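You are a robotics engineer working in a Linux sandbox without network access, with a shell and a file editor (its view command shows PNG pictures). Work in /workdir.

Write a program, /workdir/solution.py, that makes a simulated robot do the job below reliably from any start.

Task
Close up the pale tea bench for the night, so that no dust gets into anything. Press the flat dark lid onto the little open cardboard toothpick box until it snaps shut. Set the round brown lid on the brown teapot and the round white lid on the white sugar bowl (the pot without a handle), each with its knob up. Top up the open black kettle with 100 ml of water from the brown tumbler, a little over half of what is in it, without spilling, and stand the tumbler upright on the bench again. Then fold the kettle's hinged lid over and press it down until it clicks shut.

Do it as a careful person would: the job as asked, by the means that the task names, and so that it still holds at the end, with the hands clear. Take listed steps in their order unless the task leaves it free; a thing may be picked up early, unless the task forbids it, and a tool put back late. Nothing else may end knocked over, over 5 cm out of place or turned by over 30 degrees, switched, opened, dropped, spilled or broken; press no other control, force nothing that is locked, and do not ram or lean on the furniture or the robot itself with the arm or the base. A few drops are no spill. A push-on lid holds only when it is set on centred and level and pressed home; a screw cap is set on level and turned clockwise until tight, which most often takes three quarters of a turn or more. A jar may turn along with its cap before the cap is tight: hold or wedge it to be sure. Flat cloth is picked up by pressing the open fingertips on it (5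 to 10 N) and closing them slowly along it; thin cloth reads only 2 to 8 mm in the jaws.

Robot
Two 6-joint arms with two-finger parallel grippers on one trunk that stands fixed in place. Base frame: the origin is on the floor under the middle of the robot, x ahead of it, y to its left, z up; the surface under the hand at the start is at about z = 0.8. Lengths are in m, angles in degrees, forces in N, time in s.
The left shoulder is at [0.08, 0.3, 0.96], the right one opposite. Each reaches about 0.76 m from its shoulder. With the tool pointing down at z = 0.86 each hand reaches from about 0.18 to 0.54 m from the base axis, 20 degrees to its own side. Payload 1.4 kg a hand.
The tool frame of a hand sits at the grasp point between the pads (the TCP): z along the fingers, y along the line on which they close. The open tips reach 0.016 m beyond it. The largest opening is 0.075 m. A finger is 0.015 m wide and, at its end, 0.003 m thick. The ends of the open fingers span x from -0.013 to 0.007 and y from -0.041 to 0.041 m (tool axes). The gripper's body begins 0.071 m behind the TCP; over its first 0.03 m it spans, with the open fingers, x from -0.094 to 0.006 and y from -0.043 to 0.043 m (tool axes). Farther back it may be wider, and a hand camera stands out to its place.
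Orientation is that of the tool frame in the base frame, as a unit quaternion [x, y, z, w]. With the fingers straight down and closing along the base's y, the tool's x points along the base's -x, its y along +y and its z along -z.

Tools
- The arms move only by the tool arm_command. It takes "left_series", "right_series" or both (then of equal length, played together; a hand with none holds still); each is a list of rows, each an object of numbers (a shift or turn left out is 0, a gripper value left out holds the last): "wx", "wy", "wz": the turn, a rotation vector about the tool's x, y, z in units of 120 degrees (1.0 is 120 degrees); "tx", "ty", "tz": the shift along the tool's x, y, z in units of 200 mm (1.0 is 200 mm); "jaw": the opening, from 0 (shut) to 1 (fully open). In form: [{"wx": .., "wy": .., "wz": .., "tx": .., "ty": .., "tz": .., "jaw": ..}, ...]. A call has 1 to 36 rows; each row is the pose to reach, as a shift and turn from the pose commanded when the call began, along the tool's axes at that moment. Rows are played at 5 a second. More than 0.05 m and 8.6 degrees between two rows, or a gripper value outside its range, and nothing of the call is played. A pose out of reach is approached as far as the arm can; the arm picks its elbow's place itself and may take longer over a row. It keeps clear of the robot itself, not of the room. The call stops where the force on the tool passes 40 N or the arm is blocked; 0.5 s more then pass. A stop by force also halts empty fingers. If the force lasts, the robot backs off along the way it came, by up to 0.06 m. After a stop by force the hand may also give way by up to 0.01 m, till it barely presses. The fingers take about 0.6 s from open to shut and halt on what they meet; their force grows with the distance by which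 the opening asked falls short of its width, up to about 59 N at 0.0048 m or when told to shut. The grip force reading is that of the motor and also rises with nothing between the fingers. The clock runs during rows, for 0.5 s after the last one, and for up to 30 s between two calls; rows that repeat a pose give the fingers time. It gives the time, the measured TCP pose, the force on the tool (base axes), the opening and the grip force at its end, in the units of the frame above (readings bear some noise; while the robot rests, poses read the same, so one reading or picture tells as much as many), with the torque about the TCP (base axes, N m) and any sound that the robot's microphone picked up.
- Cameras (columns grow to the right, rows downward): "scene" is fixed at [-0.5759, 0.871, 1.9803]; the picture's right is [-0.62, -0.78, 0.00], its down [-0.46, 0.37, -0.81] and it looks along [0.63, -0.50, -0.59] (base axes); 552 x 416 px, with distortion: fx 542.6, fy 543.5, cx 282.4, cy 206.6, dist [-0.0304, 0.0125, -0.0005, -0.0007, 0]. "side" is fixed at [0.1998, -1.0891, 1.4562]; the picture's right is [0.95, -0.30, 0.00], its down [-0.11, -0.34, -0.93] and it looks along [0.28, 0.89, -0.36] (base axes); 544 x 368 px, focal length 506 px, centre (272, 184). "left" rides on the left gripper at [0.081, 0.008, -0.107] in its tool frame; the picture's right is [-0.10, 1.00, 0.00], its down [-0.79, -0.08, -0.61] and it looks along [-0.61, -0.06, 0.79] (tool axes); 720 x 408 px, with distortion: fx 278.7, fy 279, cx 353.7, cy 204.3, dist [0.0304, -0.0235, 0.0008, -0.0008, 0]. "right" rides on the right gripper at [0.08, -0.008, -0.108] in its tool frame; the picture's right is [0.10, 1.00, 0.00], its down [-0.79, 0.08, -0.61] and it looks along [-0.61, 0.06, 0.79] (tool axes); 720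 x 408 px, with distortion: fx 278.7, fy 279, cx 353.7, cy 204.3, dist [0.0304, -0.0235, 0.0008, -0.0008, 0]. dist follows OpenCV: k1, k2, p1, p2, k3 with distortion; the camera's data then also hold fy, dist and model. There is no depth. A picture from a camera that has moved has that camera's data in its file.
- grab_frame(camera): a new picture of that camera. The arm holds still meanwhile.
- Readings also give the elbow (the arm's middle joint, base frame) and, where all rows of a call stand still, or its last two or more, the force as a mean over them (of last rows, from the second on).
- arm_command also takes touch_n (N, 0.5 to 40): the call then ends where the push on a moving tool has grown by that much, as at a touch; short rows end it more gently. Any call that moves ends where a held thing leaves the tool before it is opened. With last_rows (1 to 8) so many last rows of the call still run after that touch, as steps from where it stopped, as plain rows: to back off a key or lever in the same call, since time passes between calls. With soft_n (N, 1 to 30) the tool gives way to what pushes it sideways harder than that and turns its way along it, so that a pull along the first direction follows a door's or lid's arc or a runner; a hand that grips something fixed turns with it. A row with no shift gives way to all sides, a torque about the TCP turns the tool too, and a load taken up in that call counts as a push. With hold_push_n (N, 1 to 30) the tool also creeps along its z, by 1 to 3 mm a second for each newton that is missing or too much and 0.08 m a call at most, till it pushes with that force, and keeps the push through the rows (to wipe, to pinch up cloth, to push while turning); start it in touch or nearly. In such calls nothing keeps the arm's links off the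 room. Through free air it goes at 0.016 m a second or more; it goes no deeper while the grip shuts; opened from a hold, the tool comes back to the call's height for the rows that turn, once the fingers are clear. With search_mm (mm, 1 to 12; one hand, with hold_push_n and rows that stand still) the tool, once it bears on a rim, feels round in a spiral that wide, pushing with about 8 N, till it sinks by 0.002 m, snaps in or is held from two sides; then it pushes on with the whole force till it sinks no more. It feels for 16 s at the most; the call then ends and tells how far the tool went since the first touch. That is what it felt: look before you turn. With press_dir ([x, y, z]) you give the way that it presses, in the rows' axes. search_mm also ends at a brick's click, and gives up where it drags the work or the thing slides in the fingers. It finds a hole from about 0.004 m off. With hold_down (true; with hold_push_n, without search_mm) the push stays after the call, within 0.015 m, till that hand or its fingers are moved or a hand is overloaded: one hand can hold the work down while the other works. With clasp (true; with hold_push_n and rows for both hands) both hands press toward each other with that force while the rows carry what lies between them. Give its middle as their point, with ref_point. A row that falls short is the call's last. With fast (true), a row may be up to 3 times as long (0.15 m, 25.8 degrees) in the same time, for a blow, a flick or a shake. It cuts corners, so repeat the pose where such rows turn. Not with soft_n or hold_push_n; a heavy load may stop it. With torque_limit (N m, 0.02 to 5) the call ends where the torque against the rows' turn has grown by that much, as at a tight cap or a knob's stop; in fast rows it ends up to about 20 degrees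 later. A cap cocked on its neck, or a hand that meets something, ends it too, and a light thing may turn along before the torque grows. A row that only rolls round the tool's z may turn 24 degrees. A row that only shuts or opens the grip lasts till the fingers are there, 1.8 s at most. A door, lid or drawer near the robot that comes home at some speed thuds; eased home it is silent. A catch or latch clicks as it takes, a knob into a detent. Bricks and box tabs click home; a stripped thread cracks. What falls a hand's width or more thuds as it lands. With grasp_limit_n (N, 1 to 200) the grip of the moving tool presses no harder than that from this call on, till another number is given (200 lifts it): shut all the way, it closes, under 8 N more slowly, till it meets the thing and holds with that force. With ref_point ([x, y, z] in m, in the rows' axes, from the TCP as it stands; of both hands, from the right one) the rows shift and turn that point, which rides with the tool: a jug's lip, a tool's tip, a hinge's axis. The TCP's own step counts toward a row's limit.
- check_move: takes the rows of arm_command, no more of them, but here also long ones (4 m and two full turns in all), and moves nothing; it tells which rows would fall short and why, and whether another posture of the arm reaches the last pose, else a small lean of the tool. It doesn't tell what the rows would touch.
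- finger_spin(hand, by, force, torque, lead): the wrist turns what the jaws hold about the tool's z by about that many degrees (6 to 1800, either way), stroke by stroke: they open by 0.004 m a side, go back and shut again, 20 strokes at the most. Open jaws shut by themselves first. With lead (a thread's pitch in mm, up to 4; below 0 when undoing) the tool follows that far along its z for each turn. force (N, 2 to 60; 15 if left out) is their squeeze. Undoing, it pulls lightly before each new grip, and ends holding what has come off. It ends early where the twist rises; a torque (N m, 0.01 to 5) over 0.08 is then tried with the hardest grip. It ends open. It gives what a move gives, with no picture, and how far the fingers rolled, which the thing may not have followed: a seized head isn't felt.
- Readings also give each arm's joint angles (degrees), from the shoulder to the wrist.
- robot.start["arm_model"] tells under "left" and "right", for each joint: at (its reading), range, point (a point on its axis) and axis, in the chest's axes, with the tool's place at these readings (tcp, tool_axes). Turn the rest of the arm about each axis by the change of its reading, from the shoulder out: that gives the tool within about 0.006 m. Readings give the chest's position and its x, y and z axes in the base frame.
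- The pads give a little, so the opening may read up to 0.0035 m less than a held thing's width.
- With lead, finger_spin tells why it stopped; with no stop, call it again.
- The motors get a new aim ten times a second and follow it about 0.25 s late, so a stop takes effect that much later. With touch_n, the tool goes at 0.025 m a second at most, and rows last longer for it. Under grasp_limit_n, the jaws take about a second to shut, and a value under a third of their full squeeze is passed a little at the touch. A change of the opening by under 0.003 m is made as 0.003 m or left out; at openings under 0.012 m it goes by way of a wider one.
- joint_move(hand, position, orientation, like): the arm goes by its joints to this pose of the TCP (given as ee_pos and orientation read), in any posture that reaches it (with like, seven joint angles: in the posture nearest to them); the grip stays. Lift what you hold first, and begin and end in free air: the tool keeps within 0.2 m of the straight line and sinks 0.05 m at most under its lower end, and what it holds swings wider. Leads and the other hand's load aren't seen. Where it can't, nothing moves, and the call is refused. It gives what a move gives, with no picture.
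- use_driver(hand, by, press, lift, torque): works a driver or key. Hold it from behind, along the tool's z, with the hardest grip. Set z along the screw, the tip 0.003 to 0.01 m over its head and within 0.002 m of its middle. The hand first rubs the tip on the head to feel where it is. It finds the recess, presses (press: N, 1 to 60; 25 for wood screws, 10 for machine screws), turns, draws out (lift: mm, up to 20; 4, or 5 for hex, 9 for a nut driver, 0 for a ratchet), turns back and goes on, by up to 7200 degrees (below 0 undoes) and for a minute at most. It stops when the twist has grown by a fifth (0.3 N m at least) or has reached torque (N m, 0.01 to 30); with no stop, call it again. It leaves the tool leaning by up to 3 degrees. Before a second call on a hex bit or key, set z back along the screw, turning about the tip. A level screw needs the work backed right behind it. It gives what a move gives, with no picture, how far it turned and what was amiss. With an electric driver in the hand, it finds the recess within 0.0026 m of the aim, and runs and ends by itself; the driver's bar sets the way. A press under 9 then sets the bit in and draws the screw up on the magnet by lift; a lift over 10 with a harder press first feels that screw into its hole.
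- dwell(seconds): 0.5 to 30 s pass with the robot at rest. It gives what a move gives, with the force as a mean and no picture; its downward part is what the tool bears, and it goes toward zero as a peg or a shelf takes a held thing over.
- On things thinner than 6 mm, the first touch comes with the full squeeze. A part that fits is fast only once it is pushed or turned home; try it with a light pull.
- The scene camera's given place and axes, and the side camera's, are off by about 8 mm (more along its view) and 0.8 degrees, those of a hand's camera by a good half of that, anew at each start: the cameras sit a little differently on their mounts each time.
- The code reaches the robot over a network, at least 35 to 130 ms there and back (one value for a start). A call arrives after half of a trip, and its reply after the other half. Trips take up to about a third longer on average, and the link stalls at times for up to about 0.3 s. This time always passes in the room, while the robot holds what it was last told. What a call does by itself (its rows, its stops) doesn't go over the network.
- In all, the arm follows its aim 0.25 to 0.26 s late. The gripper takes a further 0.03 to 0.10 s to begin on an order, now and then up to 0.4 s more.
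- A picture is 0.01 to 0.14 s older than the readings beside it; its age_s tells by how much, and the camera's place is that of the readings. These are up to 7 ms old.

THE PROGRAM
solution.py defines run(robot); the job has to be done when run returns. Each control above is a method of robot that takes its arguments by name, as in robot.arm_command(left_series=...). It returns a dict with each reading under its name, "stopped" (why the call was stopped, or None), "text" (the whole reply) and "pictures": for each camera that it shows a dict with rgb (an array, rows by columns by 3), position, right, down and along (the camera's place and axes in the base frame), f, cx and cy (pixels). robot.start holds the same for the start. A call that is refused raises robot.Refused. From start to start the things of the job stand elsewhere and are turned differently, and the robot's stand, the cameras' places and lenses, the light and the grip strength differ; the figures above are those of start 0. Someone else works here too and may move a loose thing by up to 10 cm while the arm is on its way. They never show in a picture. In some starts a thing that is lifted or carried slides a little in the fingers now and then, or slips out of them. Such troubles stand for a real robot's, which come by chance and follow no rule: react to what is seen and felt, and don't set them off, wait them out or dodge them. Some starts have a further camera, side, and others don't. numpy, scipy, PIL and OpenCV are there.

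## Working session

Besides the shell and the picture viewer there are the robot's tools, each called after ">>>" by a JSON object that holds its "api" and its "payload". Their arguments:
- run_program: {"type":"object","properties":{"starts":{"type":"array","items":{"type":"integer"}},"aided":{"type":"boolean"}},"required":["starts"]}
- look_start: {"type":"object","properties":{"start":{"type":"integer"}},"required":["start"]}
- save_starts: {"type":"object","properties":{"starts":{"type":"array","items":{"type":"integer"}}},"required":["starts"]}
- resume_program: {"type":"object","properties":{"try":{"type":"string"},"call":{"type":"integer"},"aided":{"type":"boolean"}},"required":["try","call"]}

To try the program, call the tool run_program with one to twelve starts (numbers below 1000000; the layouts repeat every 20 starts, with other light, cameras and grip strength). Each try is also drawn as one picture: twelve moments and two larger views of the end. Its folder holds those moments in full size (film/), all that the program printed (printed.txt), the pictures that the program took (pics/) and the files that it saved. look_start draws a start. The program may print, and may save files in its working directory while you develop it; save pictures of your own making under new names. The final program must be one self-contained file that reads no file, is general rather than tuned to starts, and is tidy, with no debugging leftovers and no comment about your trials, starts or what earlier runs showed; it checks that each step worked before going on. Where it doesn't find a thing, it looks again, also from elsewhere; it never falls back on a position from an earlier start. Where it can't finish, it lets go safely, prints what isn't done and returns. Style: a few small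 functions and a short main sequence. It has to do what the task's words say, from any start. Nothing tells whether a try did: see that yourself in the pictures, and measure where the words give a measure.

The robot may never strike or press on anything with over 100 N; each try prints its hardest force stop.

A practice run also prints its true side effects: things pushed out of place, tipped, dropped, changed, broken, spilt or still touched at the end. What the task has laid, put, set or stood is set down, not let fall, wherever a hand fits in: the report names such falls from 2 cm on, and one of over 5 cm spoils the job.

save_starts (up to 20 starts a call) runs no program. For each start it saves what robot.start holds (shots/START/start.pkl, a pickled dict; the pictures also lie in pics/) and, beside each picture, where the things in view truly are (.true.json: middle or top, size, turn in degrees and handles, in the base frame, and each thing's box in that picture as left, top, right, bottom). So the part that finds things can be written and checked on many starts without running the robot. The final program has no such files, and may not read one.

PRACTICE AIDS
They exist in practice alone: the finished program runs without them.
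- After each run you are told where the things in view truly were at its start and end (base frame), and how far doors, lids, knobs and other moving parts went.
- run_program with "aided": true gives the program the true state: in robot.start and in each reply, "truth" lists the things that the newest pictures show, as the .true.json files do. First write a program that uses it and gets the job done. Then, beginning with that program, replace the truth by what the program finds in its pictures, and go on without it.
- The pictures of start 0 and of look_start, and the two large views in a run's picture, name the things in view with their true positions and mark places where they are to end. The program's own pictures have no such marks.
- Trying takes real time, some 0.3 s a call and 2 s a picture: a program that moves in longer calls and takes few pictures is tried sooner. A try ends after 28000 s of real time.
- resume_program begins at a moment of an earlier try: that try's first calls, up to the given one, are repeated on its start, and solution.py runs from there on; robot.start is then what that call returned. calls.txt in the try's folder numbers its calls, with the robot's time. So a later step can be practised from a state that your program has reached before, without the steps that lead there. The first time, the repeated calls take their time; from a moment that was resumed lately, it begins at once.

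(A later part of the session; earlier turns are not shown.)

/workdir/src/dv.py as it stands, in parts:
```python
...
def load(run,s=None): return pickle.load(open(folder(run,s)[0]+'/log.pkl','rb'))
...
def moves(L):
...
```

>>> {"api": "run_program", "payload": {"starts": [8,11,12,13,15,16], "aided": true}}

```text
start 8: the program ran to its end; ended at 430 s after 250 calls; force stops 0; side effects: none; picture: runs/032_start8/film.png
truly, at the start (base frame, m): empty toothpick box middle [0.366, 0.134, 0.81], turned 55.0 degrees; teapot lid middle [0.439, -0.142, 0.816], turned 4.0 degrees; brown teapot middle [0.417, -0.281, 0.847], turned 163.0 degrees; sugar bowl lid middle [0.376, 0.024, 0.818], turned 70.0 degrees; sugar bowl middle [0.617, -0.053, 0.832], turned 69.0 degrees; smoked tumbler middle [0.48, 0.33, 0.865], turned 90.0 degrees; kettle middle [0.54, 0.137, 0.914], turned -90.0 degrees; tea bench top [0.48, -0.1, 0.8], turned 90.0 degrees; kettle lid middle [0.541, 0.115, 1.072], turned to 82.0 degrees (shut 0.0, open 82.0); toothpick box lid middle [0.33, 0.23, 0.804], turned 90.0 degrees; white guest towel middle [0.374, 0.39, 0.812], its own corners [[0.428, 0.328, 0.803], [0.431, 0.333, 0.809], [0.453, 0.347, 0.807], [0.429, 0.326, 0.819]], 29% lying open; blue teacup middle [0.4, -0.5, 0.836], turned -140.0 degrees; kettle switch middle [0.443, 0.113, 0.838], turned to 0.0 degrees (shut 0.0, open 14.0); kettle base middle [0.54, 0.168, 0.811], turned -90.0 degrees; tea tray middle [0.44, -0.59, 0.825], turned 90.0 degrees; towel warmer switch middle [0.488, 0.59, 0.834], turned to -7.0 degrees (shut -7.0, open 7.0)
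truly, at the end (base frame, m): empty toothpick box middle [0.364, 0.126, 0.81], turned 55.0 degrees; teapot lid middle [0.413, -0.281, 0.903], turned -146.0 degrees; brown teapot middle [0.417, -0.281, 0.847], turned 163.0 degrees; sugar bowl lid middle [0.617, -0.052, 0.876], turned 55.0 degrees; sugar bowl middle [0.617, -0.053, 0.832], turned 69.0 degrees; smoked tumbler middle [0.485, 0.33, 0.865], turned 88.0 degrees; kettle middle [0.54, 0.136, 0.914], turned -90.0 degrees; tea bench top [0.48, -0.1, 0.8], turned 90.0 degrees; kettle lid middle [0.541, 0.164, 1.015], turned to -0.0 degrees (shut 0.0, open 82.0); white guest towel middle [0.374, 0.39, 0.812], its own corners [[0.428, 0.328, 0.803], [0.431, 0.333, 0.809], [0.453, 0.347, 0.807], [0.429, 0.326, 0.819]], 29% lying open; toothpick box lid middle [0.364, 0.126, 0.817], turned 55.0 degrees; blue teacup middle [0.4, -0.5, 0.836], turned -140.0 degrees; kettle switch middle [0.444, 0.112, 0.838], turned to 0.0 degrees (shut 0.0, open 14.0); kettle base middle [0.54, 0.168, 0.811], turned -90.0 degrees; tea tray middle [0.44, -0.59, 0.825], turned 90.0 degrees; teaspoon middle [0.51, -0.6, 0.816], turned 95.0 degrees
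truly, parts that move: kettle lid turns from 0 (shut) to 82 (open) degrees: 82 at the start, -0 to 82 on the way, -0 at the end; kettle switch turns from 0 (shut) to 14 (open) degrees: 0 at the start, 0 to 0 on the way, 0 at the end; towel warmer switch turns from -7 (shut) to 7 (open) degrees: -7 at the start, -7 to -7 on the way, -7 at the end; dial turns from 0 (shut) to 355 (open) degrees: 0 at the start, 0 to 0 on the way, 0 at the end
Trouble: the sugar lid isn't where it was
Poured 95 ml into the kettle.
The tea bench is closed up.

start 11: the program ran to its end; ended at 365 s after 227 calls; force stops 0; side effects: spilled 6 ml or g; something was spilt; picture: runs/032_start11/film.png
truly, at the start (base frame, m): empty toothpick box middle [0.394, 0.008, 0.81], turned 34.0 degrees; teapot lid middle [0.472, -0.279, 0.816], turned -177.0 degrees; brown teapot middle [0.602, -0.318, 0.847], turned -84.0 degrees; sugar bowl lid middle [0.417, -0.103, 0.818], turned 153.0 degrees; sugar bowl middle [0.542, -0.137, 0.832], turned -1.0 degrees; smoked tumbler middle [0.53, 0.23, 0.865], turned 90.0 degrees; kettle middle [0.59, 0.037, 0.914], turned -90.0 degrees; tea bench top [0.53, -0.2, 0.8], turned 90.0 degrees; kettle lid middle [0.591, 0.015, 1.072], turned to 82.0 degrees (shut 0.0, open 82.0); white guest towel middle [0.424, 0.29, 0.812], its own corners [[0.478, 0.228, 0.803], [0.481, 0.233, 0.809], [0.503, 0.247, 0.807], [0.479, 0.226, 0.819]], 29% lying open; toothpick box lid middle [0.38, 0.13, 0.804], turned 90.0 degrees; towel warmer switch middle [0.538, 0.49, 0.834], turned to -7.0 degrees (shut -7.0, open 7.0); blue teacup middle [0.45, -0.6, 0.836], turned -140.0 degrees; kettle switch middle [0.493, 0.013, 0.838], turned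 to 0.0 degrees (shut 0.0, open 14.0); kettle base middle [0.59, 0.068, 0.811], turned -90.0 degrees; towel chest top drawer middle [0.515, 0.56, 0.646], slid to 0.0 (shut 0.0, open 0.37)
truly, at the end (base frame, m): empty toothpick box middle [0.402, 0.01, 0.81], turned 34.0 degrees; teapot lid middle [0.604, -0.323, 0.903], turned -147.0 degrees; brown teapot middle [0.602, -0.318, 0.847], turned -84.0 degrees; sugar bowl lid middle [0.542, -0.137, 0.876], turned 138.0 degrees; sugar bowl middle [0.542, -0.137, 0.832], turned -1.0 degrees; smoked tumbler middle [0.535, 0.228, 0.865], turned 94.0 degrees; kettle middle [0.59, 0.037, 0.914], turned -90.0 degrees; tea bench top [0.53, -0.2, 0.8], turned 90.0 degrees; kettle lid middle [0.591, 0.065, 1.015], turned to -0.0 degrees (shut 0.0, open 82.0); white guest towel middle [0.424, 0.29, 0.812], its own corners [[0.478, 0.228, 0.803], [0.481, 0.233, 0.809], [0.503, 0.247, 0.807], [0.479, 0.226, 0.819]], 29% lying open; toothpick box lid middle [0.402, 0.01, 0.817], turned 33.0 degrees; towel warmer switch middle [0.538, 0.49, 0.834], turned to -7.0 degrees (shut -7.0, open 7.0); blue teacup middle [0.45, -0.6, 0.836], turned -140.0 degrees; kettle switch middle [0.494, 0.013, 0.838], turned to 0.0 degrees (shut 0.0, open 14.0); towel warmer door middle [0.537, 0.639, 0.999], turned to 0.0 degrees (shut 0.0, open 110.0)
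truly, parts that move: kettle lid turns from 0 (shut) to 82 (open) degrees: 82 at the start, -0 to 82 on the way, -0 at the end; towel warmer switch turns from -7 (shut) to 7 (open) degrees: -7 at the start, -7 to -7 on the way, -7 at the end; kettle switch turns from 0 (shut) to 14 (open) degrees: 0 at the start, 0 to 0 on the way, 0 at the end; towel chest top drawer slides from 0 (shut) to 370 (open) mm: 0 at the start, 0 to 0 on the way, 0 at the end; dial turns from 0 (shut) to 355 (open) degrees: 0 at the start, 0 to 0 on the way, 0 at the end; towel warmer door turns from 0 (shut) to 110 (open) degrees: 0 at the start, 0 to 0 on the way, 0 at the end; teapot cupboard left door turns from 0 (shut) to 95 (open) degrees: 0 at the start, 0 to 0 on the way, 0 at the end
Poured 97 ml into the kettle.
The tea bench is closed up.

start 12: the program ran to its end; ended at 363 s after 212 calls; force stops 0; side effects: none; picture: runs/032_start12/film.png
truly, at the start (base frame, m): empty toothpick box middle [0.287, 0.19, 0.81], turned -155.0 degrees; teapot lid middle [0.32, -0.063, 0.816], turned 103.0 degrees; brown teapot middle [0.465, -0.219, 0.847], turned -7.0 degrees; sugar bowl lid middle [0.345, 0.086, 0.818], turned -155.0 degrees; sugar bowl middle [0.48, 0.03, 0.832], turned 90.0 degrees; smoked tumbler middle [0.48, 0.38, 0.865], turned 90.0 degrees; kettle middle [0.54, 0.187, 0.914], turned -90.0 degrees; tea bench top [0.48, -0.05, 0.8], turned 90.0 degrees; kettle lid middle [0.541, 0.165, 1.072], turned to 82.0 degrees (shut 0.0, open 82.0); toothpick box lid middle [0.33, 0.28, 0.804], turned 90.0 degrees; blue teacup middle [0.4, -0.45, 0.836], turned -140.0 degrees; white guest towel middle [0.374, 0.44, 0.812], its own corners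 [[0.428, 0.378, 0.803], [0.431, 0.383, 0.809], [0.453, 0.397, 0.807], [0.429, 0.376, 0.819]], 29% lying open; kettle switch middle [0.443, 0.163, 0.838], turned to 0.0 degrees (shut 0.0, open 14.0); tea tray middle [0.44, -0.54, 0.825], turned 90.0 degrees; kettle base middle [0.54, 0.218, 0.811], turned -90.0 degrees; teaspoon middle [0.51, -0.55, 0.816], turned 95.0 degrees
truly, at the end (base frame, m): empty toothpick box middle [0.287, 0.19, 0.81], turned -155.0 degrees; teapot lid middle [0.47, -0.22, 0.903], turned 73.0 degrees; brown teapot middle [0.465, -0.219, 0.847], turned -7.0 degrees; sugar bowl lid middle [0.48, 0.031, 0.876], turned -170.0 degrees; sugar bowl middle [0.48, 0.03, 0.832], turned 90.0 degrees; smoked tumbler middle [0.484, 0.381, 0.865], turned 90.0 degrees; kettle middle [0.54, 0.187, 0.914], turned -90.0 degrees; tea bench top [0.48, -0.05, 0.8], turned 90.0 degrees; kettle lid middle [0.54, 0.215, 1.015], turned to -0.0 degrees (shut 0.0, open 82.0); toothpick box lid middle [0.33, 0.28, 0.804], turned 90.0 degrees; white guest towel middle [0.374, 0.44, 0.812], its own corners [[0.428, 0.378, 0.803], [0.431, 0.383, 0.809], [0.453, 0.397, 0.807], [0.429, 0.376, 0.819]], 29% lying open; blue teacup middle [0.4, -0.45, 0.836], turned -140.0 degrees; kettle switch middle [0.443, 0.163, 0.838], turned to 0.0 degrees (shut 0.0, open 14.0); kettle base middle [0.54, 0.218, 0.811], turned -90.0 degrees; tea tray middle [0.44, -0.54, 0.825], turned 90.0 degrees; teaspoon middle [0.51, -0.55, 0.816], turned 95.0 degrees
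truly, parts that move: kettle lid turns from 0 (shut) to 82 (open) degrees: 82 at the start, -0 to 82 on the way, -0 at the end; kettle switch turns from 0 (shut) to 14 (open) degrees: 0 at the start, 0 to 0 on the way, 0 at the end; towel warmer switch turns from -7 (shut) to 7 (open) degrees: -7 at the start, -7 to -7 on the way, -7 at the end; dial turns from 0 (shut) to 355 (open) degrees: 0 at the start, 0 to 0 on the way, 0 at the end; teapot cupboard left door turns from 0 (shut) to 95 (open) degrees: 0 at the start, 0 to 0 on the way, 0 at the end
Trouble: no way is within reach and clear of the other things
Trouble: no way is within reach and clear of the other things
Trouble: no way is within reach and clear of the other things
Trouble: no way is within reach and clear of the other things
Poured 103 ml into the kettle.
Not done: shut the toothpick box

start 13: the program ran to its end; ended at 703 s after 452 calls; force stops 0; side effects: none; picture: runs/032_start13/film.png
truly, at the start (base frame, m): empty toothpick box middle [0.388, 0.148, 0.81], turned -158.0 degrees; teapot lid middle [0.429, -0.244, 0.816], turned 164.0 degrees; brown teapot middle [0.667, -0.193, 0.847], turned 83.0 degrees; sugar bowl lid middle [0.467, 0.044, 0.818], turned -150.0 degrees; sugar bowl middle [0.58, -0.02, 0.832], turned 90.0 degrees; smoked tumbler middle [0.58, 0.33, 0.865], turned 90.0 degrees; kettle middle [0.64, 0.137, 0.914], turned -90.0 degrees; tea bench top [0.58, -0.1, 0.8], turned 90.0 degrees; kettle lid middle [0.641, 0.115, 1.072], turned to 82.0 degrees (shut 0.0, open 82.0); toothpick box lid middle [0.43, 0.23, 0.804], turned 90.0 degrees; white guest towel middle [0.474, 0.39, 0.812], its own corners [[0.528, 0.328, 0.803], [0.531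, 0.333, 0.809], [0.553, 0.347, 0.807], [0.529, 0.326, 0.819]], 29% lying open; blue teacup middle [0.5, -0.5, 0.836], turned -140.0 degrees; kettle switch middle [0.543, 0.113, 0.838], turned to 0.0 degrees (shut 0.0, open 14.0); kettle base middle [0.64, 0.168, 0.811], turned -90.0 degrees; tea tray middle [0.54, -0.59, 0.825], turned 90.0 degrees; towel warmer switch middle [0.588, 0.59, 0.834], turned to -7.0 degrees (shut -7.0, open 7.0)
truly, at the end (base frame, m): empty toothpick box middle [0.385, 0.141, 0.81], turned -159.0 degrees; teapot lid middle [0.669, -0.191, 0.903], turned -137.0 degrees; brown teapot middle [0.667, -0.193, 0.847], turned 84.0 degrees; sugar bowl lid middle [0.58, -0.022, 0.876], turned -165.0 degrees; sugar bowl middle [0.58, -0.022, 0.832], turned 86.0 degrees; smoked tumbler middle [0.595, 0.337, 0.865], turned 84.0 degrees; kettle middle [0.64, 0.137, 0.914], turned -90.0 degrees; tea bench top [0.58, -0.1, 0.8], turned 90.0 degrees; kettle lid middle [0.64, 0.165, 1.015], turned to -0.0 degrees (shut 0.0, open 82.0); toothpick box lid middle [0.385, 0.141, 0.817], turned -159.0 degrees; white guest towel middle [0.474, 0.39, 0.812], its own corners [[0.528, 0.328, 0.803], [0.531, 0.333, 0.809], [0.553, 0.347, 0.807], [0.529, 0.326, 0.819]], 29% lying open; blue teacup middle [0.5, -0.5, 0.836], turned -140.0 degrees; kettle switch middle [0.543, 0.112, 0.838], turned to 0.0 degrees (shut 0.0, open 14.0)
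truly, parts that move: kettle lid turns from 0 (shut) to 82 (open) degrees: 82 at the start, -0 to 82 on the way, -0 at the end; kettle switch turns from 0 (shut) to 14 (open) degrees: 0 at the start, 0 to 0 on the way, 0 at the end; towel warmer switch turns from -7 (shut) to 7 (open) degrees: -7 at the start, -7 to -7 on the way, -7 at the end; teapot cupboard left door turns from 0 (shut) to 95 (open) degrees: 0 at the start, 0 to 0 on the way, 0 at the end; dial turns from 0 (shut) to 355 (open) degrees: 0 at the start, 0 to 0 on the way, 0 at the end
Trouble: the tumbler has slid in the fingers
Poured 103 ml into the kettle.
The tea bench is closed up.

start 15: the program ran to its end; ended at 366 s after 221 calls; force stops 0; side effects: none; picture: runs/032_start15/film.png
truly, at the start (base frame, m): empty toothpick box middle [0.374, 0.082, 0.81], turned 91.0 degrees; teapot lid middle [0.406, -0.327, 0.816], turned -80.0 degrees; brown teapot middle [0.644, -0.24, 0.847], turned 8.0 degrees; sugar bowl lid middle [0.455, -0.03, 0.818], turned 154.0 degrees; sugar bowl middle [0.609, -0.095, 0.832], turned -110.0 degrees; smoked tumbler middle [0.58, 0.28, 0.865], turned 90.0 degrees; kettle middle [0.64, 0.087, 0.914], turned -90.0 degrees; tea bench top [0.58, -0.15, 0.8], turned 90.0 degrees; kettle lid middle [0.641, 0.065, 1.072], turned to 82.0 degrees (shut 0.0, open 82.0); white guest towel middle [0.474, 0.34, 0.812], its own corners [[0.528, 0.278, 0.803], [0.531, 0.283, 0.809], [0.553, 0.297, 0.807], [0.529, 0.276, 0.819]], 29% lying open; toothpick box lid middle [0.43, 0.18, 0.804], turned 90.0 degrees; blue teacup middle [0.5, -0.55, 0.836], turned -140.0 degrees; kettle switch middle [0.543, 0.063, 0.838], turned to 0.0 degrees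 (shut 0.0, open 14.0); towel warmer switch middle [0.588, 0.54, 0.834], turned to -7.0 degrees (shut -7.0, open 7.0); kettle base middle [0.64, 0.118, 0.811], turned -90.0 degrees; tea tray middle [0.54, -0.64, 0.825], turned 90.0 degrees
truly, at the end (base frame, m): empty toothpick box middle [0.369, 0.075, 0.81], turned 92.0 degrees; teapot lid middle [0.649, -0.24, 0.903], turned -20.0 degrees; brown teapot middle [0.644, -0.24, 0.847], turned 8.0 degrees; sugar bowl lid middle [0.61, -0.095, 0.876], turned 153.0 degrees; sugar bowl middle [0.609, -0.095, 0.832], turned -110.0 degrees; smoked tumbler middle [0.584, 0.279, 0.865], turned 90.0 degrees; kettle middle [0.639, 0.087, 0.914], turned -90.0 degrees; tea bench top [0.58, -0.15, 0.8], turned 90.0 degrees; kettle lid middle [0.64, 0.115, 1.015], turned to -0.0 degrees (shut 0.0, open 82.0); white guest towel middle [0.474, 0.34, 0.812], its own corners [[0.528, 0.278, 0.803], [0.531, 0.283, 0.809], [0.553, 0.297, 0.807], [0.529, 0.276, 0.819]], 29% lying open; toothpick box lid middle [0.369, 0.075, 0.817], turned 92.0 degrees; blue teacup middle [0.5, -0.55, 0.836], turned -140.0 degrees; kettle switch middle [0.543, 0.063, 0.838], turned to 0.0 degrees (shut 0.0, open 14.0)
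truly, parts that move: kettle lid turns from 0 (shut) to 82 (open) degrees: 82 at the start, -0 to 82 on the way, -0 at the end; kettle switch turns from 0 (shut) to 14 (open) degrees: 0 at the start, 0 to 0 on the way, 0 at the end; towel warmer switch turns from -7 (shut) to 7 (open) degrees: -7 at the start, -7 to -7 on the way, -7 at the end; teapot cupboard left door turns from 0 (shut) to 95 (open) degrees: 0 at the start, 0 to 0 on the way, 0 at the end; dial turns from 0 (shut) to 355 (open) degrees: 0 at the start, 0 to 0 on the way, 0 at the end
Poured 97 ml into the kettle.
The tea bench is closed up.

start 16: the program ran to its end; ended at 375 s after 238 calls; force stops 0; side effects: spilled 6 ml or g; something was spilt; picture: runs/032_start16/film.png
truly, at the start (base frame, m): empty toothpick box middle [0.441, 0.213, 0.81], turned -89.0 degrees; teapot lid middle [0.34, -0.209, 0.816], turned -66.0 degrees; brown teapot middle [0.544, -0.264, 0.847], turned -22.0 degrees; sugar bowl lid middle [0.412, -0.033, 0.818], turned -118.0 degrees; sugar bowl middle [0.56, -0.1, 0.832], turned 180.0 degrees; smoked tumbler middle [0.53, 0.33, 0.865], turned 90.0 degrees; kettle middle [0.59, 0.137, 0.914], turned -90.0 degrees; tea bench top [0.53, -0.1, 0.8], turned 90.0 degrees; kettle lid middle [0.591, 0.115, 1.072], turned to 82.0 degrees (shut 0.0, open 82.0); toothpick box lid middle [0.38, 0.23, 0.804], turned 90.0 degrees; white guest towel middle [0.424, 0.39, 0.812], its own corners [[0.478, 0.328, 0.803], [0.481, 0.333, 0.809], [0.503, 0.347, 0.807], [0.479, 0.326, 0.819]], 29% lying open; blue teacup middle [0.45, -0.5, 0.836], turned -140.0 degrees; kettle switch middle [0.493, 0.113, 0.838], turned to 0.0 degrees (shut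 0.0, open 14.0); kettle base middle [0.59, 0.168, 0.811], turned -90.0 degrees; tea tray middle [0.49, -0.59, 0.825], turned 90.0 degrees; towel warmer switch middle [0.538, 0.59, 0.834], turned to -7.0 degrees (shut -7.0, open 7.0)
truly, at the end (base frame, m): empty toothpick box middle [0.445, 0.221, 0.81], turned -89.0 degrees; teapot lid middle [0.549, -0.266, 0.903], turned -6.0 degrees; brown teapot middle [0.545, -0.264, 0.847], turned -23.0 degrees; sugar bowl lid middle [0.56, -0.1, 0.876], turned -149.0 degrees; sugar bowl middle [0.56, -0.1, 0.832], turned 180.0 degrees; smoked tumbler middle [0.532, 0.329, 0.865], turned 90.0 degrees; kettle middle [0.59, 0.137, 0.914], turned -90.0 degrees; tea bench top [0.53, -0.1, 0.8], turned 90.0 degrees; kettle lid middle [0.59, 0.164, 1.015], turned to -0.0 degrees (shut 0.0, open 82.0); white guest towel middle [0.424, 0.39, 0.812], its own corners [[0.478, 0.328, 0.803], [0.481, 0.333, 0.809], [0.503, 0.347, 0.807], [0.479, 0.326, 0.819]], 29% lying open; toothpick box lid middle [0.445, 0.221, 0.817], turned 92.0 degrees; blue teacup middle [0.45, -0.5, 0.836], turned -140.0 degrees; kettle switch middle [0.493, 0.113, 0.838], turned to 0.0 degrees (shut 0.0, open 14.0); kettle base middle [0.59, 0.168, 0.811], turned -90.0 degrees; tea tray middle [0.49, -0.59, 0.825], turned 90.0 degrees
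truly, parts that move: kettle lid turns from 0 (shut) to 82 (open) degrees: 82 at the start, -0 to 82 on the way, -0 at the end; kettle switch turns from 0 (shut) to 14 (open) degrees: 0 at the start, 0 to 0 on the way, 0 at the end; towel warmer switch turns from -7 (shut) to 7 (open) degrees: -7 at the start, -7 to -7 on the way, -7 at the end; teapot cupboard left door turns from 0 (shut) to 95 (open) degrees: 0 at the start, 0 to 0 on the way, 0 at the end; teapot cupboard right door turns from 0 (shut) to 95 (open) degrees: 0 at the start, 0 to 0 on the way, 0 at the end; dial turns from 0 (shut) to 355 (open) degrees: 0 at the start, 0 to 0 on the way, 0 at the end; towel warmer door turns from 0 (shut) to 110 (open) degrees: 0 at the start, 0 to 0 on the way, 0 at the end
Poured 100 ml into the kettle.
The tea bench is closed up.
```

```bash
cd /workdir; for s in 11 16 12 13; do echo == $s; grep -v "survey$" runs/032_start$s/notes.txt; done; cat src/dv.py
```

```text
== 11
38 t59 p10 confirm box lid True [381.7 129. ]
41 t62 p11 confirm box lid True [381.5 128.6]
45 t68 p11 close_on left box lid w61.7 lean15 [-1.7  0.5  1.4 -0.   0.3 -0.2]
53 t78 p13 confirm box True [394.7   6.6]
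55 t79 p14 check_hold True [-0.5  0.3 -0.3  0.  -0.1 -0.2]
63 t93 p14 hook_on 2.4 [-3.5  2.8 -0.9]
65 t96 p14 press True heard: snap
68 t100 p14 let_go
73 t116 p15 confirm teapot lid True [ 469.7 -279.4]
76 t119 p16 confirm teapot lid True [ 469.7 -279.3]
80 t125 p16 close_on right teapot lid w14.8 lean40 [ 1.2 -0.3  1.2  0.2 -0.1 -0.2]
87 t135 p18 confirm teapot True [ 599.1 -322.4]
89 t136 p19 check_hold True [-0.1  0.3 -0.1 -0.1 -0.1  0. ]
98 t145 p19 lower -0.9 [ 2.7  0.2 -0.8 -0.  -0.7  0.1] [ 3.3 -0.9  5.5]
101 t150 p19 let_go
110 t170 p22 confirm sugar lid True [ 416.1 -103.6]
113 t173 p23 confirm sugar lid True [ 416.4 -103.4]
116 t178 p23 close_on right sugar lid w19.0 lean29 [-2.3 -0.7 -2.2 -0.2  0.5 -0.1]
124 t188 p25 confirm sugar bowl True [ 540.4 -138.8]
126 t189 p26 check_hold True [ 0.3  0.7  0.3 -0.1 -0.2  0. ]
134 t198 p26 lower -0.9 [ 0.7  1.2 -0.9  0.3 -0.3 -0.1] [2.9 0.  1.9]
137 t202 p26 let_go
144 t217 p28 measure_water 180.6
148 t226 p29 confirm tumbler True [533.  228.6]
151 t229 p30 confirm tumbler True [533.3 228.5]
154 t234 p30 close_on left tumbler w65.6 lean70 [-0.   0.5  0.4  0.1 -0.2 -0. ]
161 t243 p32 check_rim [0. 0. 0.]
165 t254 p33 check_rim [0. 0. 0.]
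170 t260 p34 check_rim [0. 0. 0.]
175 t265 p35 check_rim [0. 0. 0.]
185 t284 p35 pour 50 73.7
188 t288 p36 check_hold True [-0.1  2.   0.6 -0.4 -0.   0.8]
199 t298 p36 lower -0.3 [ 3.7 -0.1 -0.2 -0.1 -0.9  0.2] [-0.7 -0.2  2.5]
202 t303 p36 let_go
208 t314 p38 measure_water 83.3
220 t339 p40 close_on right kettle w23.1 lean88 [ 0.6 -0.3  0.6  0.1 -0.2 -0. ]
223 t354 p40 press True heard: snapheard: click
226 t359 p40 let_go
== 16
36 t56 p9 confirm box lid True [382.4 227.9]
39 t59 p10 confirm box lid True [382.2 228. ]
41 t62 p10 close_on left box lid w61.7 lean28 [ 0.3  1.4 -0.1  0.2  0.2  0.2]
48 t70 p12 confirm box True [442.8 211.5]
50 t71 p13 check_hold False [0. 0. 0. 0. 0. 0.]
55 t76 p15 check_hold True [-0.4  1.  -0.1 -0.3 -0.1  0.2]
55 t76 p15 inspect
60 t82 p17 confirm box True [442.9 211.3]
62 t84 p18 check_hold False [0. 0. 0. 0. 0. 0.]
70 t97 p18 hook_on 1.5 [-3.7  1.3  0.2]
73 t101 p18 press True heard: snap
76 t105 p18 let_go
81 t123 p19 confirm teapot lid True [ 339.9 -206.9]
84 t126 p20 confirm teapot lid True [ 339.1 -206.4]
86 t130 p20 close_on right teapot lid w14.8 lean31 [-0.2 -1.8 -0.7 -0.5 -0.3  0.2]
93 t139 p22 confirm teapot True [ 546.9 -264.4]
95 t140 p23 check_hold True [-0.3 -0.8  0.1  0.3 -0.2 -0.1]
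104 t149 p23 lower -0.3 [ 1.3  0.2 -0.2  0.1 -0.5  0.1] [2.4 1.4 6. ]
107 t154 p23 let_go
114 t174 p25 confirm sugar lid True [412.4 -32.9]
117 t176 p26 confirm sugar lid True [412.1 -32.7]
120 t181 p26 close_on right sugar lid w18.8 lean30 [-0.2  1.6  0.5  0.1 -0.1  0.4]
130 t194 p28 confirm sugar bowl True [ 560.4 -100.4]
132 t195 p29 check_hold True [ 0.1  1.9  0.3 -0.7  0.1  0.3]
141 t204 p29 lower 0.4 [ 0.6  1.3  0.4  0.3 -0.3 -0. ] [1.1 1.2 3.6]
144 t209 p29 let_go
151 t226 p31 measure_water 182.7
156 t237 p32 confirm tumbler True [531.4 328.5]
159 t240 p33 confirm tumbler True [530.9 328.4]
162 t245 p33 close_on left tumbler w65.8 lean70 [ 0.7 -0.1  0.4  0.2 -0.3  0.3]
169 t254 p35 check_rim [0. 0. 0.]
173 t262 p36 check_rim [0. 0. 0.]
178 t268 p37 check_rim [0. 0. 0.]
183 t273 p38 check_rim [0. 0. 0.]
192 t288 p38 pour 50 73.4
197 t294 p40 check_hold True [-0. -0.  0.  0. -0. -0.]
209 t304 p40 lower -1.2 [ 4.8 -0.9 -1.1 -0.1 -1.2 -0.3] [-1.9 -0.5  2.3]
212 t309 p40 let_go
221 t323 p43 measure_water 82.7
231 t351 p44 close_on left kettle w23.1 lean88 [ 0.   1.6 -0.1  0.7  0.3  0.5]
234 t365 p44 press True heard: snapheard: click
237 t370 p44 let_go
== 12
61 t112 p15 confirm teapot lid True [322.4 -61.5]
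64 t114 p16 confirm teapot lid True [321.9 -62.1]
66 t118 p16 close_on right teapot lid w14.7 lean15 [ 1.  -0.3 -1.8 -0.2 -0.4  0.4]
74 t131 p18 confirm teapot True [ 471.4 -217.5]
76 t132 p19 check_hold True [ 0.4 -0.8  0.2  0.3  0.1 -0.1]
85 t142 p19 lower -2.0 [ 0.2  0.3 -2.   0.1 -0.3  0.1] [-1.9 -1.4  7.5]
88 t146 p19 let_go
95 t168 p21 confirm sugar lid True [347.3  87.2]
98 t170 p22 confirm sugar lid True [346.9  86.9]
100 t174 p22 close_on right sugar lid w18.9 lean31 [ 0.7  3.   0.4  0.5 -0.2  0.1]
107 t181 p24 confirm sugar bowl True [481.4  32.9]
109 t182 p25 check_hold True [-0.6  1.4 -0.1 -0.1 -0.1  0. ]
119 t193 p25 lower -1.7 [ 0.4  1.4 -1.7  0.5 -0.4  0.2] [-4.  -3.1  2.2]
122 t198 p25 let_go
129 t213 p27 measure_water 180.4
134 t223 p28 confirm tumbler True [479.9 382.3]
137 t226 p29 confirm tumbler True [480.6 382.2]
141 t232 p29 close_on left tumbler w64.5 lean70 [-0.7  0.2  0.1  0.3  0.2  0.1]
148 t241 p31 check_rim [0. 0. 0.]
153 t254 p32 check_rim [0. 0. 0.]
158 t260 p33 check_rim [0. 0. 0.]
163 t265 p34 check_rim [0. 0. 0.]
173 t285 p34 pour 50 73.7
176 t290 p35 check_hold True [ 0.  -0.3 -0.1  0.1  0.  -0.1]
186 t299 p35 lower 0.4 [ 4.7  0.8  0.5  0.1 -1.1  0.2] [ 0.2 -0.3  4. ]
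189 t303 p35 let_go
195 t315 p37 measure_water 77.8
204 t339 p38 close_on left kettle w23.1 lean73 [-0.3 -0.2 -0.9 -0.2  0.   0.1]
208 t354 p38 press True heard: click
211 t359 p38 let_go
== 13
37 t60 p9 confirm box lid True [432.  229.3]
41 t64 p10 confirm box lid True [432.2 229.1]
44 t68 p10 close_on left box lid w36.6 lean15 [-0.7 -0.5 -2.7  0.4 -0.  -0. ]
53 t81 p13 confirm box True [390.2 146.6]
55 t82 p14 check_hold True [ 0.6 -0.4  0.2  0.1  0.4 -0.2]
63 t96 p14 hook_on 1.5 [-2.4  2.3  0.1]
66 t99 p14 press True heard: snap
69 t104 p14 let_go
75 t122 p15 confirm teapot lid True [ 429.9 -244. ]
78 t125 p16 confirm teapot lid True [ 429. -244.]
81 t130 p16 close_on right teapot lid w14.9 lean40 [ 0.5 -0.3  0.1 -0.2 -0.1  0.2]
88 t140 p18 confirm teapot True [ 671.  -189.7]
90 t141 p19 check_hold True [-0.1 -0.1  0.1  0.  -0.1 -0. ]
104 t154 p19 lower -1.5 [ 1.7 -0.  -1.4  0.  -0.9  0. ] [ 2.  -0.8  4.3]
107 t158 p19 let_go
115 t182 p21 confirm sugar lid True [468.9  44. ]
118 t184 p22 confirm sugar lid True [468.6  43.5]
120 t188 p22 close_on right sugar lid w18.6 lean40 [1.9 1.8 0.9 0.  0.  0. ]
128 t198 p24 confirm sugar bowl True [582.4 -20.7]
130 t200 p25 check_hold True [-0.2  0.6  0.2 -0.3  0.1  0.2]
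141 t211 p25 lower 5.2 [-0.8  0.5  5.2  0.3 -0.1  0.1] [-8.1 -4.9 -1.6]
148 t218 p27 confirm sugar bowl True [582.5 -21.2]
150 t220 p28 check_hold True [-0.  -0.   0.1 -0.1  0.2  0. ]
164 t233 p28 lower -0.7 [-0.   0.6 -0.7 -0.1  0.1 -0.2] [3.9 1.7 1.9]
167 t238 p28 let_go
174 t253 p30 measure_water 179.9
178 t263 p31 confirm tumbler True [581.3 328.7]
181 t265 p32 confirm tumbler True [581.3 328.2]
186 t272 p32 close_on left tumbler w65.3 lean70 [ 0.5  0.1  0.  -0.1 -0.3 -0.1]
193 t282 p34 check_rim [0. 0. 0.]
199 t296 p35 check_rim [0. 0. 0.]
204 t302 p36 check_rim [0. 0. 0.]
209 t306 p37 check_rim [0. 0. 0.]
219 t326 p37 pour 50 73.8
222 t331 p38 check_hold True [-0.1 -0.   0.1  0.  -0.  -0. ]
232 t340 p38 lower -4.4 [-0.4 -0.3 -4.4 -0.2  0.  -0. ] [-2.4  0.8  1.4]
235 t344 p38 let_go
241 t355 p40 measure_water 89.4
245 t365 p41 confirm tumbler True [580.2 329.2]
248 t367 p42 confirm tumbler True [580.5 329.1]
251 t372 p42 close_on left tumbler w64.2 lean70 [-0.7  1.7 -1.5  0.2 -0.2 -0.2]
260 t382 p45 check_rim TROUBLE the tumbler has slid in the fingers
260 t382 p45 pour TROUBLE the tumbler has slid in the fingers
267 t391 p47 check_hold True [-0.   0.3  0.1 -0.  -0.   0.1]
279 t401 p47 lower 0.4 [ 4.2  0.9  0.5  0.1 -1.1  0.3] [-0.4  0.   3.8]
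282 t406 p47 let_go
308 t457 p54 measure_water 91.8
313 t466 p55 confirm tumbler True [589. 333.]
316 t469 p56 confirm tumbler True [589.6 332.8]
319 t474 p56 close_on left tumbler w64.2 lean70 [ 0.   0.5  0.2  0.4 -0.2  0. ]
326 t482 p58 check_rim [0. 0. 0.]
330 t494 p59 check_rim [0. 0. 0.]
335 t500 p60 check_rim [0. 0. 0.]
340 t505 p61 check_rim [0. 0. 0.]
350 t525 p61 pour 50 73.8
353 t530 p62 check_hold True [-0.6  0.6  0.9 -0.1 -0.1  0.2]
364 t539 p62 lower -3.1 [ 4.   0.2 -3.   0.1 -0.9  0.1] [-0.7  0.1  3.5]
367 t544 p62 let_go
373 t555 p64 measure_water 97.7
378 t566 p65 confirm tumbler True [595.3 334.8]
382 t569 p66 confirm tumbler True [596.4 335.6]
384 t573 p66 close_on left tumbler w64.3 lean70 [ 0.7  0.6  1.1  0.2 -0.1 -0.3]
391 t582 p68 check_rim [ 3.8 -0.   1.4]
395 t594 p69 check_rim [0. 0. 0.]
400 t600 p70 check_rim [0. 0. 0.]
405 t605 p71 check_rim [0. 0. 0.]
415 t624 p71 pour 50 75.0
418 t629 p72 check_hold True [-0.   0.2  0.1 -0.  -0.   0.1]
426 t636 p72 lower -5.7 [ 1.4 -1.4 -5.7 -0.2 -0.1 -0.4] [ 2.6 -0.9 -0.9]
429 t641 p72 let_go
435 t653 p74 measure_water 77.3
445 t680 p75 close_on left kettle w23.0 lean89 [ 0.2 -0.1  0.1  0.3 -0.  -0.2]
448 t693 p75 press True heard: snapheard: click
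451 t698 p75 let_go
import sys,glob,pickle,time; sys.path.insert(0,'/workdir/dev')
from lib import *
from vw import sheet,plot
np.set_printoptions(precision=1,suppress=True,linewidth=200)
NAMES={'kettle':'kettle base','teapot':'brown teapot','tumbler':'smoked tumbler','teapot lid':'teapot lid','sugar lid':'sugar bowl lid','sugar bowl':'sugar bowl','box lid':'toothpick box lid','box':'empty toothpick box'}
MD=np.r_[[1000]*3,[57.3]*3]
def folder(run,s=None): return sorted(glob.glob(f'/workdir/runs/{int(run):03d}_start{"*" if s is None else s}'))
def load(run,s=None): return pickle.load(open(folder(run,s)[0]+'/log.pkl','rb'))
def runstarts(run): return sorted(int(d.split('start')[1]) for d in folder(run))
def decode(r): return {**r,'pictures':{c:{**p,'rgb':cv2.imdecode(p['rgb'],1)} for c,p in r['pictures'].items()}}
class Fake:
    def __init__(s,st): s.start=st
    def dwell(s,seconds): return None
    def grab_frame(s,camera): return decode(s.frame)
_read=Arm.read
Arm.read=lambda a,r: r and _read(a,r)
def replay(L):
    "yields (scene, arm, truth) at each picture; arm.picture() gives it"
    r=Fake(L[0][2]); sc=Scene(); arms={s:Arm(r,sc,s) for s in('left','right')}; T={t['name']:t for t in r.start.get('truth',[])}
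    for name,kw,q in L[1:]:
        if name=='mark': continue
        for t in q.get('truth',[]) or []: T[t['name']]=t
        if name=='grab_frame':
            if kw['camera'] in arms: r.frame=q; yield sc,arms[kw['camera']],T
        elif 'left_ee_pos' in q:
            for a in arms.values(): a.read(q)
def dots(im,uv,col):
    for u,v in uv:
        if abs(u)<900 and abs(v)<900: cv2.circle(im,(int(u*16),int(v*16)),12,col,-1,cv2.LINE_AA,4)
def show(v,sc=None,parts=(),gamma=.7):
    im=(255*(np.clip(v.rgb,0,255)/255.)**gamma).astype(np.uint8)
    for P in ([t.solids() for t in sc.standing()] if sc else [])+list(parts): dots(im,v.project(v.outline(P,70)[0]),(0,255,0))
    return im
def terr(t,T):
    u=T.get(NAMES[t.name])
    if not u: return np.full(3,np.nan)
    c=np.array(u['centre'][:2]); 
    if t.name=='teapot': c=c+.003*np.array([np.cos(np.radians(u['yaw'])),np.sin(np.radians(u['yaw']))])
    dy=(np.degrees(t.scene.state[t.slot][2])-u['yaw']+t.period/2)%t.period-t.period/2 if t.period else 0
    return np.r_[(t.pose[:2,3]-c)*1000,dy]
def pics(run,s=None): return [decode(q)['pictures'][kw['camera']]['rgb'] for n,kw,q in load(run,s) if n=='grab_frame']
def gam(i,g=.6): return (255*(i/255.)**g).astype(np.uint8)
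def moves(L):
    "yields (index, arm, kw, reply) after each arm_command, with arm.command tracked"
    r=Fake(L[0][2]); sc=Scene(); arms={s:Arm(r,sc,s) for s in('left','right')}; n=0
    for name,kw,q in L[1:]:
        if name=='mark': continue
        n+=1
        if 'left_ee_pos' in q:
            for a in arms.values(): a.read(q)
        for s,a in arms.items():
            if name=='arm_command' and s+'_series' in kw:
                w=kw[s+'_series'][-1]; a.command=a.reading if q['stopped'] else a.command@nudge(np.eye(4),np.array([w[k] for k in('tx','ty','tz','wx','wy','wz')])*np.repeat([.2,np.radians(120)],3)); yield n,a,kw,q
```

View /workdir/runs/032_start11/film.png

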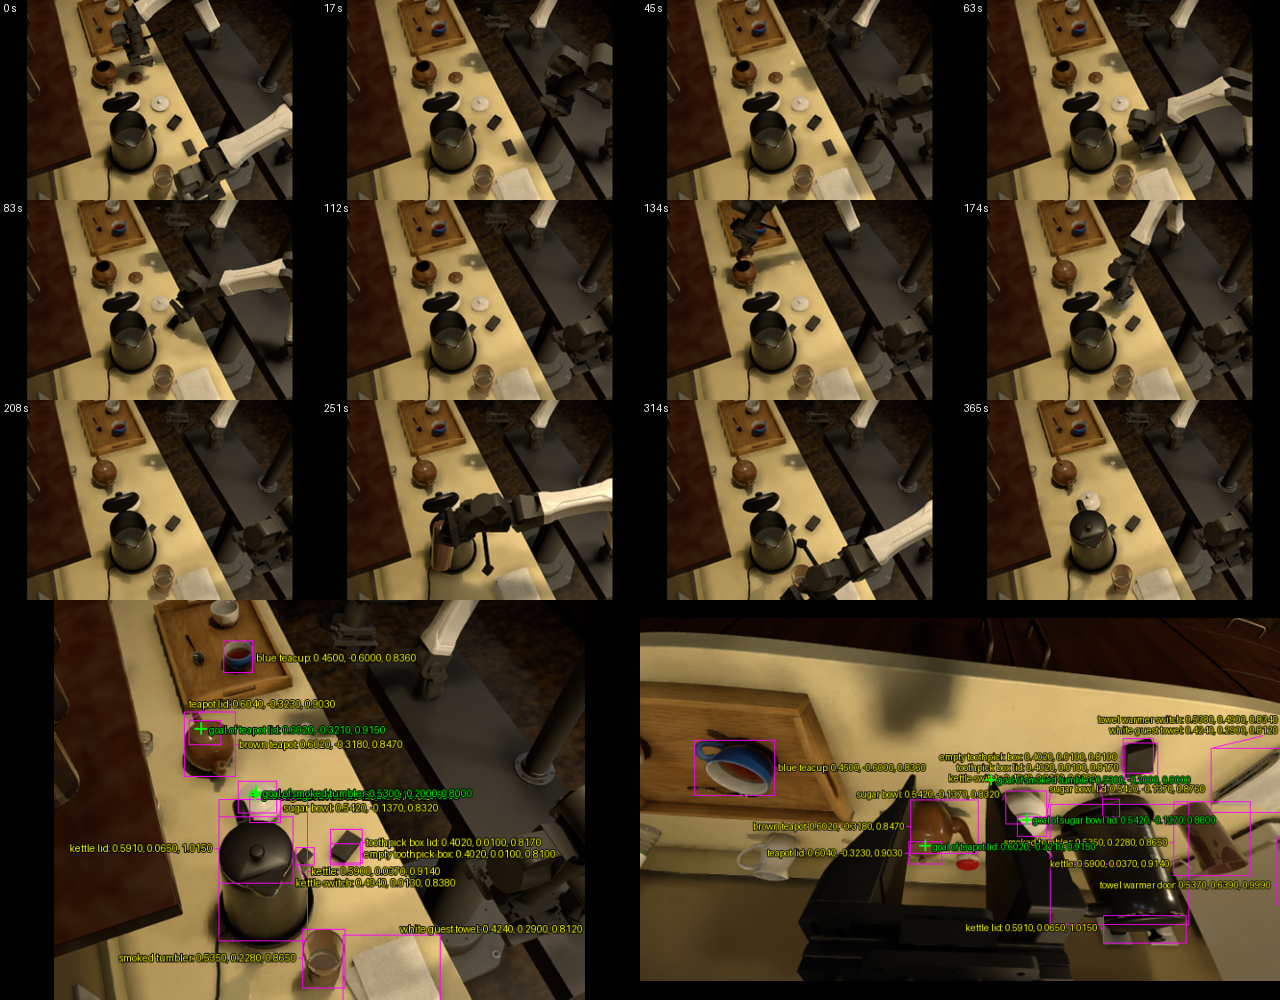

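```bash
cd /workdir/src; export OMP_NUM_THREADS=1; cat > t43.py <<'E'
"t43.py run:start ... : true tumbler pose through the pour, in the kettle's frame"
from dv import *
for spec in sys.argv[1:]:
    run,s=spec.split(':'); T={}; print('==',spec)
    for n,a,kw,q in moves(load(run,s)):
        for t in q.get('truth',[]) or []: T[t['name']]=t
        t=T.get('smoked tumbler')
        if t and t.get('tilt',0)>20 and a.side=='left':
            k=np.array(T['kettle base']['centre']); 
            print(n,'t%.1f'%q['time_s'],{x:t[x] for x in t if x not in('name','box','size','centre')},(np.array(t['centre'])-k)*1000, 'tcp',(a.reading[:3,3]-k)*1000, len(kw['left_series']))
E
python3 t43.py 32:11 32:15; ls ../runs/032_start11 ../runs/032_start11/film; grep -l spil ../runs/*/*.txt | head
```

```text
== 32:11
162 t250.8 {'yaw': 10.0, 'tilt': 39, 'foot_top_z': [0.98, 1.14]} [ 35.  83. 249.] tcp [ 29.   71.2 264.9] 36
163 t252.6 {'yaw': 3.0, 'tilt': 42, 'foot_top_z': [0.977, 1.137]} [ 42.  76. 246.] tcp [ 34.5  64.4 261.4] 6
166 t255.3 {'yaw': 0.0, 'tilt': 47, 'foot_top_z': [0.977, 1.135]} [ 37.  73. 245.] tcp [ 27.   57.8 258.5] 5
167 t257.1 {'yaw': -4.0, 'tilt': 54, 'foot_top_z': [0.987, 1.14]} [ 29.  63. 252.] tcp [ 17.7  45.9 262.8] 6
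168 t258.9 {'yaw': -9.0, 'tilt': 61, 'foot_top_z': [0.991, 1.136]} [ 29.  58. 253.] tcp [ 16.6  38.9 260.5] 6
171 t261.2 {'yaw': -12.0, 'tilt': 65, 'foot_top_z': [0.995, 1.135]} [ 26.  56. 254.] tcp [ 12.5  37.1 259.5] 3
172 t262.4 {'yaw': -15.0, 'tilt': 68, 'foot_top_z': [0.997, 1.133]} [ 27.  56. 254.] tcp [ 13.3  36.4 258. ] 3
173 t263.5 {'yaw': -17.0, 'tilt': 71, 'foot_top_z': [1.002, 1.134]} [ 26.  56. 257.] tcp [ 12.6  36.3 259.6] 3
176 t265.7 {'yaw': -19.0, 'tilt': 72, 'foot_top_z': [1.005, 1.134]} [ 27.  56. 259.] tcp [ 13.1  35.6 260.2] 2
177 t266.4 {'yaw': -20.0, 'tilt': 73, 'foot_top_z': [1.001, 1.129]} [ 25.  56. 254.] tcp [ 10.7  35.6 255.6] 1
178 t267.2 {'yaw': -20.0, 'tilt': 74, 'foot_top_z': [1.003, 1.131]} [ 25.  57. 256.] tcp [ 10.8  35.7 256.4] 1
179 t268.0 {'yaw': -21.0, 'tilt': 74, 'foot_top_z': [1.005, 1.131]} [ 25.  55. 257.] tcp [ 10.6  33.5 257.1] 1
180 t268.8 {'yaw': -21.0, 'tilt': 74, 'foot_top_z': [1.003, 1.129]} [ 25.  55. 255.] tcp [ 11.3  36.  255.3] 1
181 t269.5 {'yaw': -21.0, 'tilt': 74, 'foot_top_z': [1.002, 1.128]} [ 25.  58. 254.] tcp [ 12.   38.9 254.5] 1
182 t270.3 {'yaw': -21.0, 'tilt': 74, 'foot_top_z': [1.001, 1.128]} [ 25.  56. 254.] tcp [ 11.6  37.3 253.9] 1
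183 t274.1 {'yaw': 3.0, 'tilt': 43, 'foot_top_z': [0.982, 1.141]} [ 41.  75. 251.] tcp [ 33.2  63.7 264.8] 16
== 32:15
158 t250.1 {'yaw': 10.0, 'tilt': 37, 'foot_top_z': [0.982, 1.143]} [ 28.  88. 251.] tcp [ 17.5  79.7 275.6] 36
159 t252.5 {'yaw': -3.0, 'tilt': 41, 'foot_top_z': [0.979, 1.139]} [ 44.  76. 248.] tcp [ 31.   67.3 271.1] 9
162 t255.2 {'yaw': -5.0, 'tilt': 47, 'foot_top_z': [0.972, 1.131]} [ 38.  74. 240.] tcp [ 22.7  60.7 262.7] 5
163 t257.0 {'yaw': -9.0, 'tilt': 53, 'foot_top_z': [0.982, 1.136]} [ 30.  63. 248.] tcp [ 13.3  48.4 268.2] 6
164 t258.8 {'yaw': -14.0, 'tilt': 60, 'foot_top_z': [0.987, 1.135]} [ 29.  59. 250.] tcp [ 11.3  43.  266.8] 6
167 t261.4 {'yaw': -17.0, 'tilt': 64, 'foot_top_z': [0.991, 1.133]} [ 27.  57. 251.] tcp [  8.7  40.1 265.7] 4
168 t262.5 {'yaw': -19.0, 'tilt': 67, 'foot_top_z': [0.994, 1.132]} [ 28.  56. 252.] tcp [  9.   38.8 265.2] 3
169 t263.5 {'yaw': -21.0, 'tilt': 70, 'foot_top_z': [0.998, 1.132]} [ 26.  57. 254.] tcp [  7.   39.8 266.5] 2
172 t265.4 {'yaw': -22.0, 'tilt': 71, 'foot_top_z': [1.0, 1.132]} [ 27.  56. 255.] tcp [  7.3  38.5 266.3] 1
173 t266.2 {'yaw': -23.0, 'tilt': 72, 'foot_top_z': [0.999, 1.129]} [ 27.  56. 253.] tcp [  7.   38.4 263.4] 1
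174 t267.0 {'yaw': -23.0, 'tilt': 73, 'foot_top_z': [0.999, 1.128]} [ 26.  55. 252.] tcp [  6.5  37.4 262.2] 1
175 t267.8 {'yaw': -24.0, 'tilt': 73, 'foot_top_z': [0.999, 1.128]} [ 26.  56. 253.] tcp [  6.8  38.9 263.1] 1
176 t268.6 {'yaw': -24.0, 'tilt': 73, 'foot_top_z': [0.999, 1.127]} [ 26.  55. 252.] tcp [  6.6  37.3 262.3] 1
177 t269.4 {'yaw': -24.0, 'tilt': 73, 'foot_top_z': [0.996, 1.125]} [ 25.  55. 250.] tcp [  5.9  39.7 259.8] 1
178 t270.1 {'yaw': -24.0, 'tilt': 73, 'foot_top_z': [0.999, 1.128]} [ 26.  57. 253.] tcp [  7.   40.7 262.6] 1
179 t273.9 {'yaw': -2.0, 'tilt': 41, 'foot_top_z': [0.988, 1.148]} [ 42.  74. 257.] tcp [ 28.1  66.5 279.5] 16
../runs/032_start11:
calls.txt
film
film.png
log.pkl
notes.txt
pics
printed.txt
solution.py

../runs/032_start11/film:
00_0s.png
01_17s.png
02_45s.png
03_63s.png
04_83s.png
05_112s.png
06_134s.png
07_174s.png
08_208s.png
09_251s.png
10_314s.png
11_365s.png
```

```bash
cd /workdir/src; export OMP_NUM_THREADS=1; python3 mv.py 32 11 31 32 33 34 35 36
```

```text
(no output)
```

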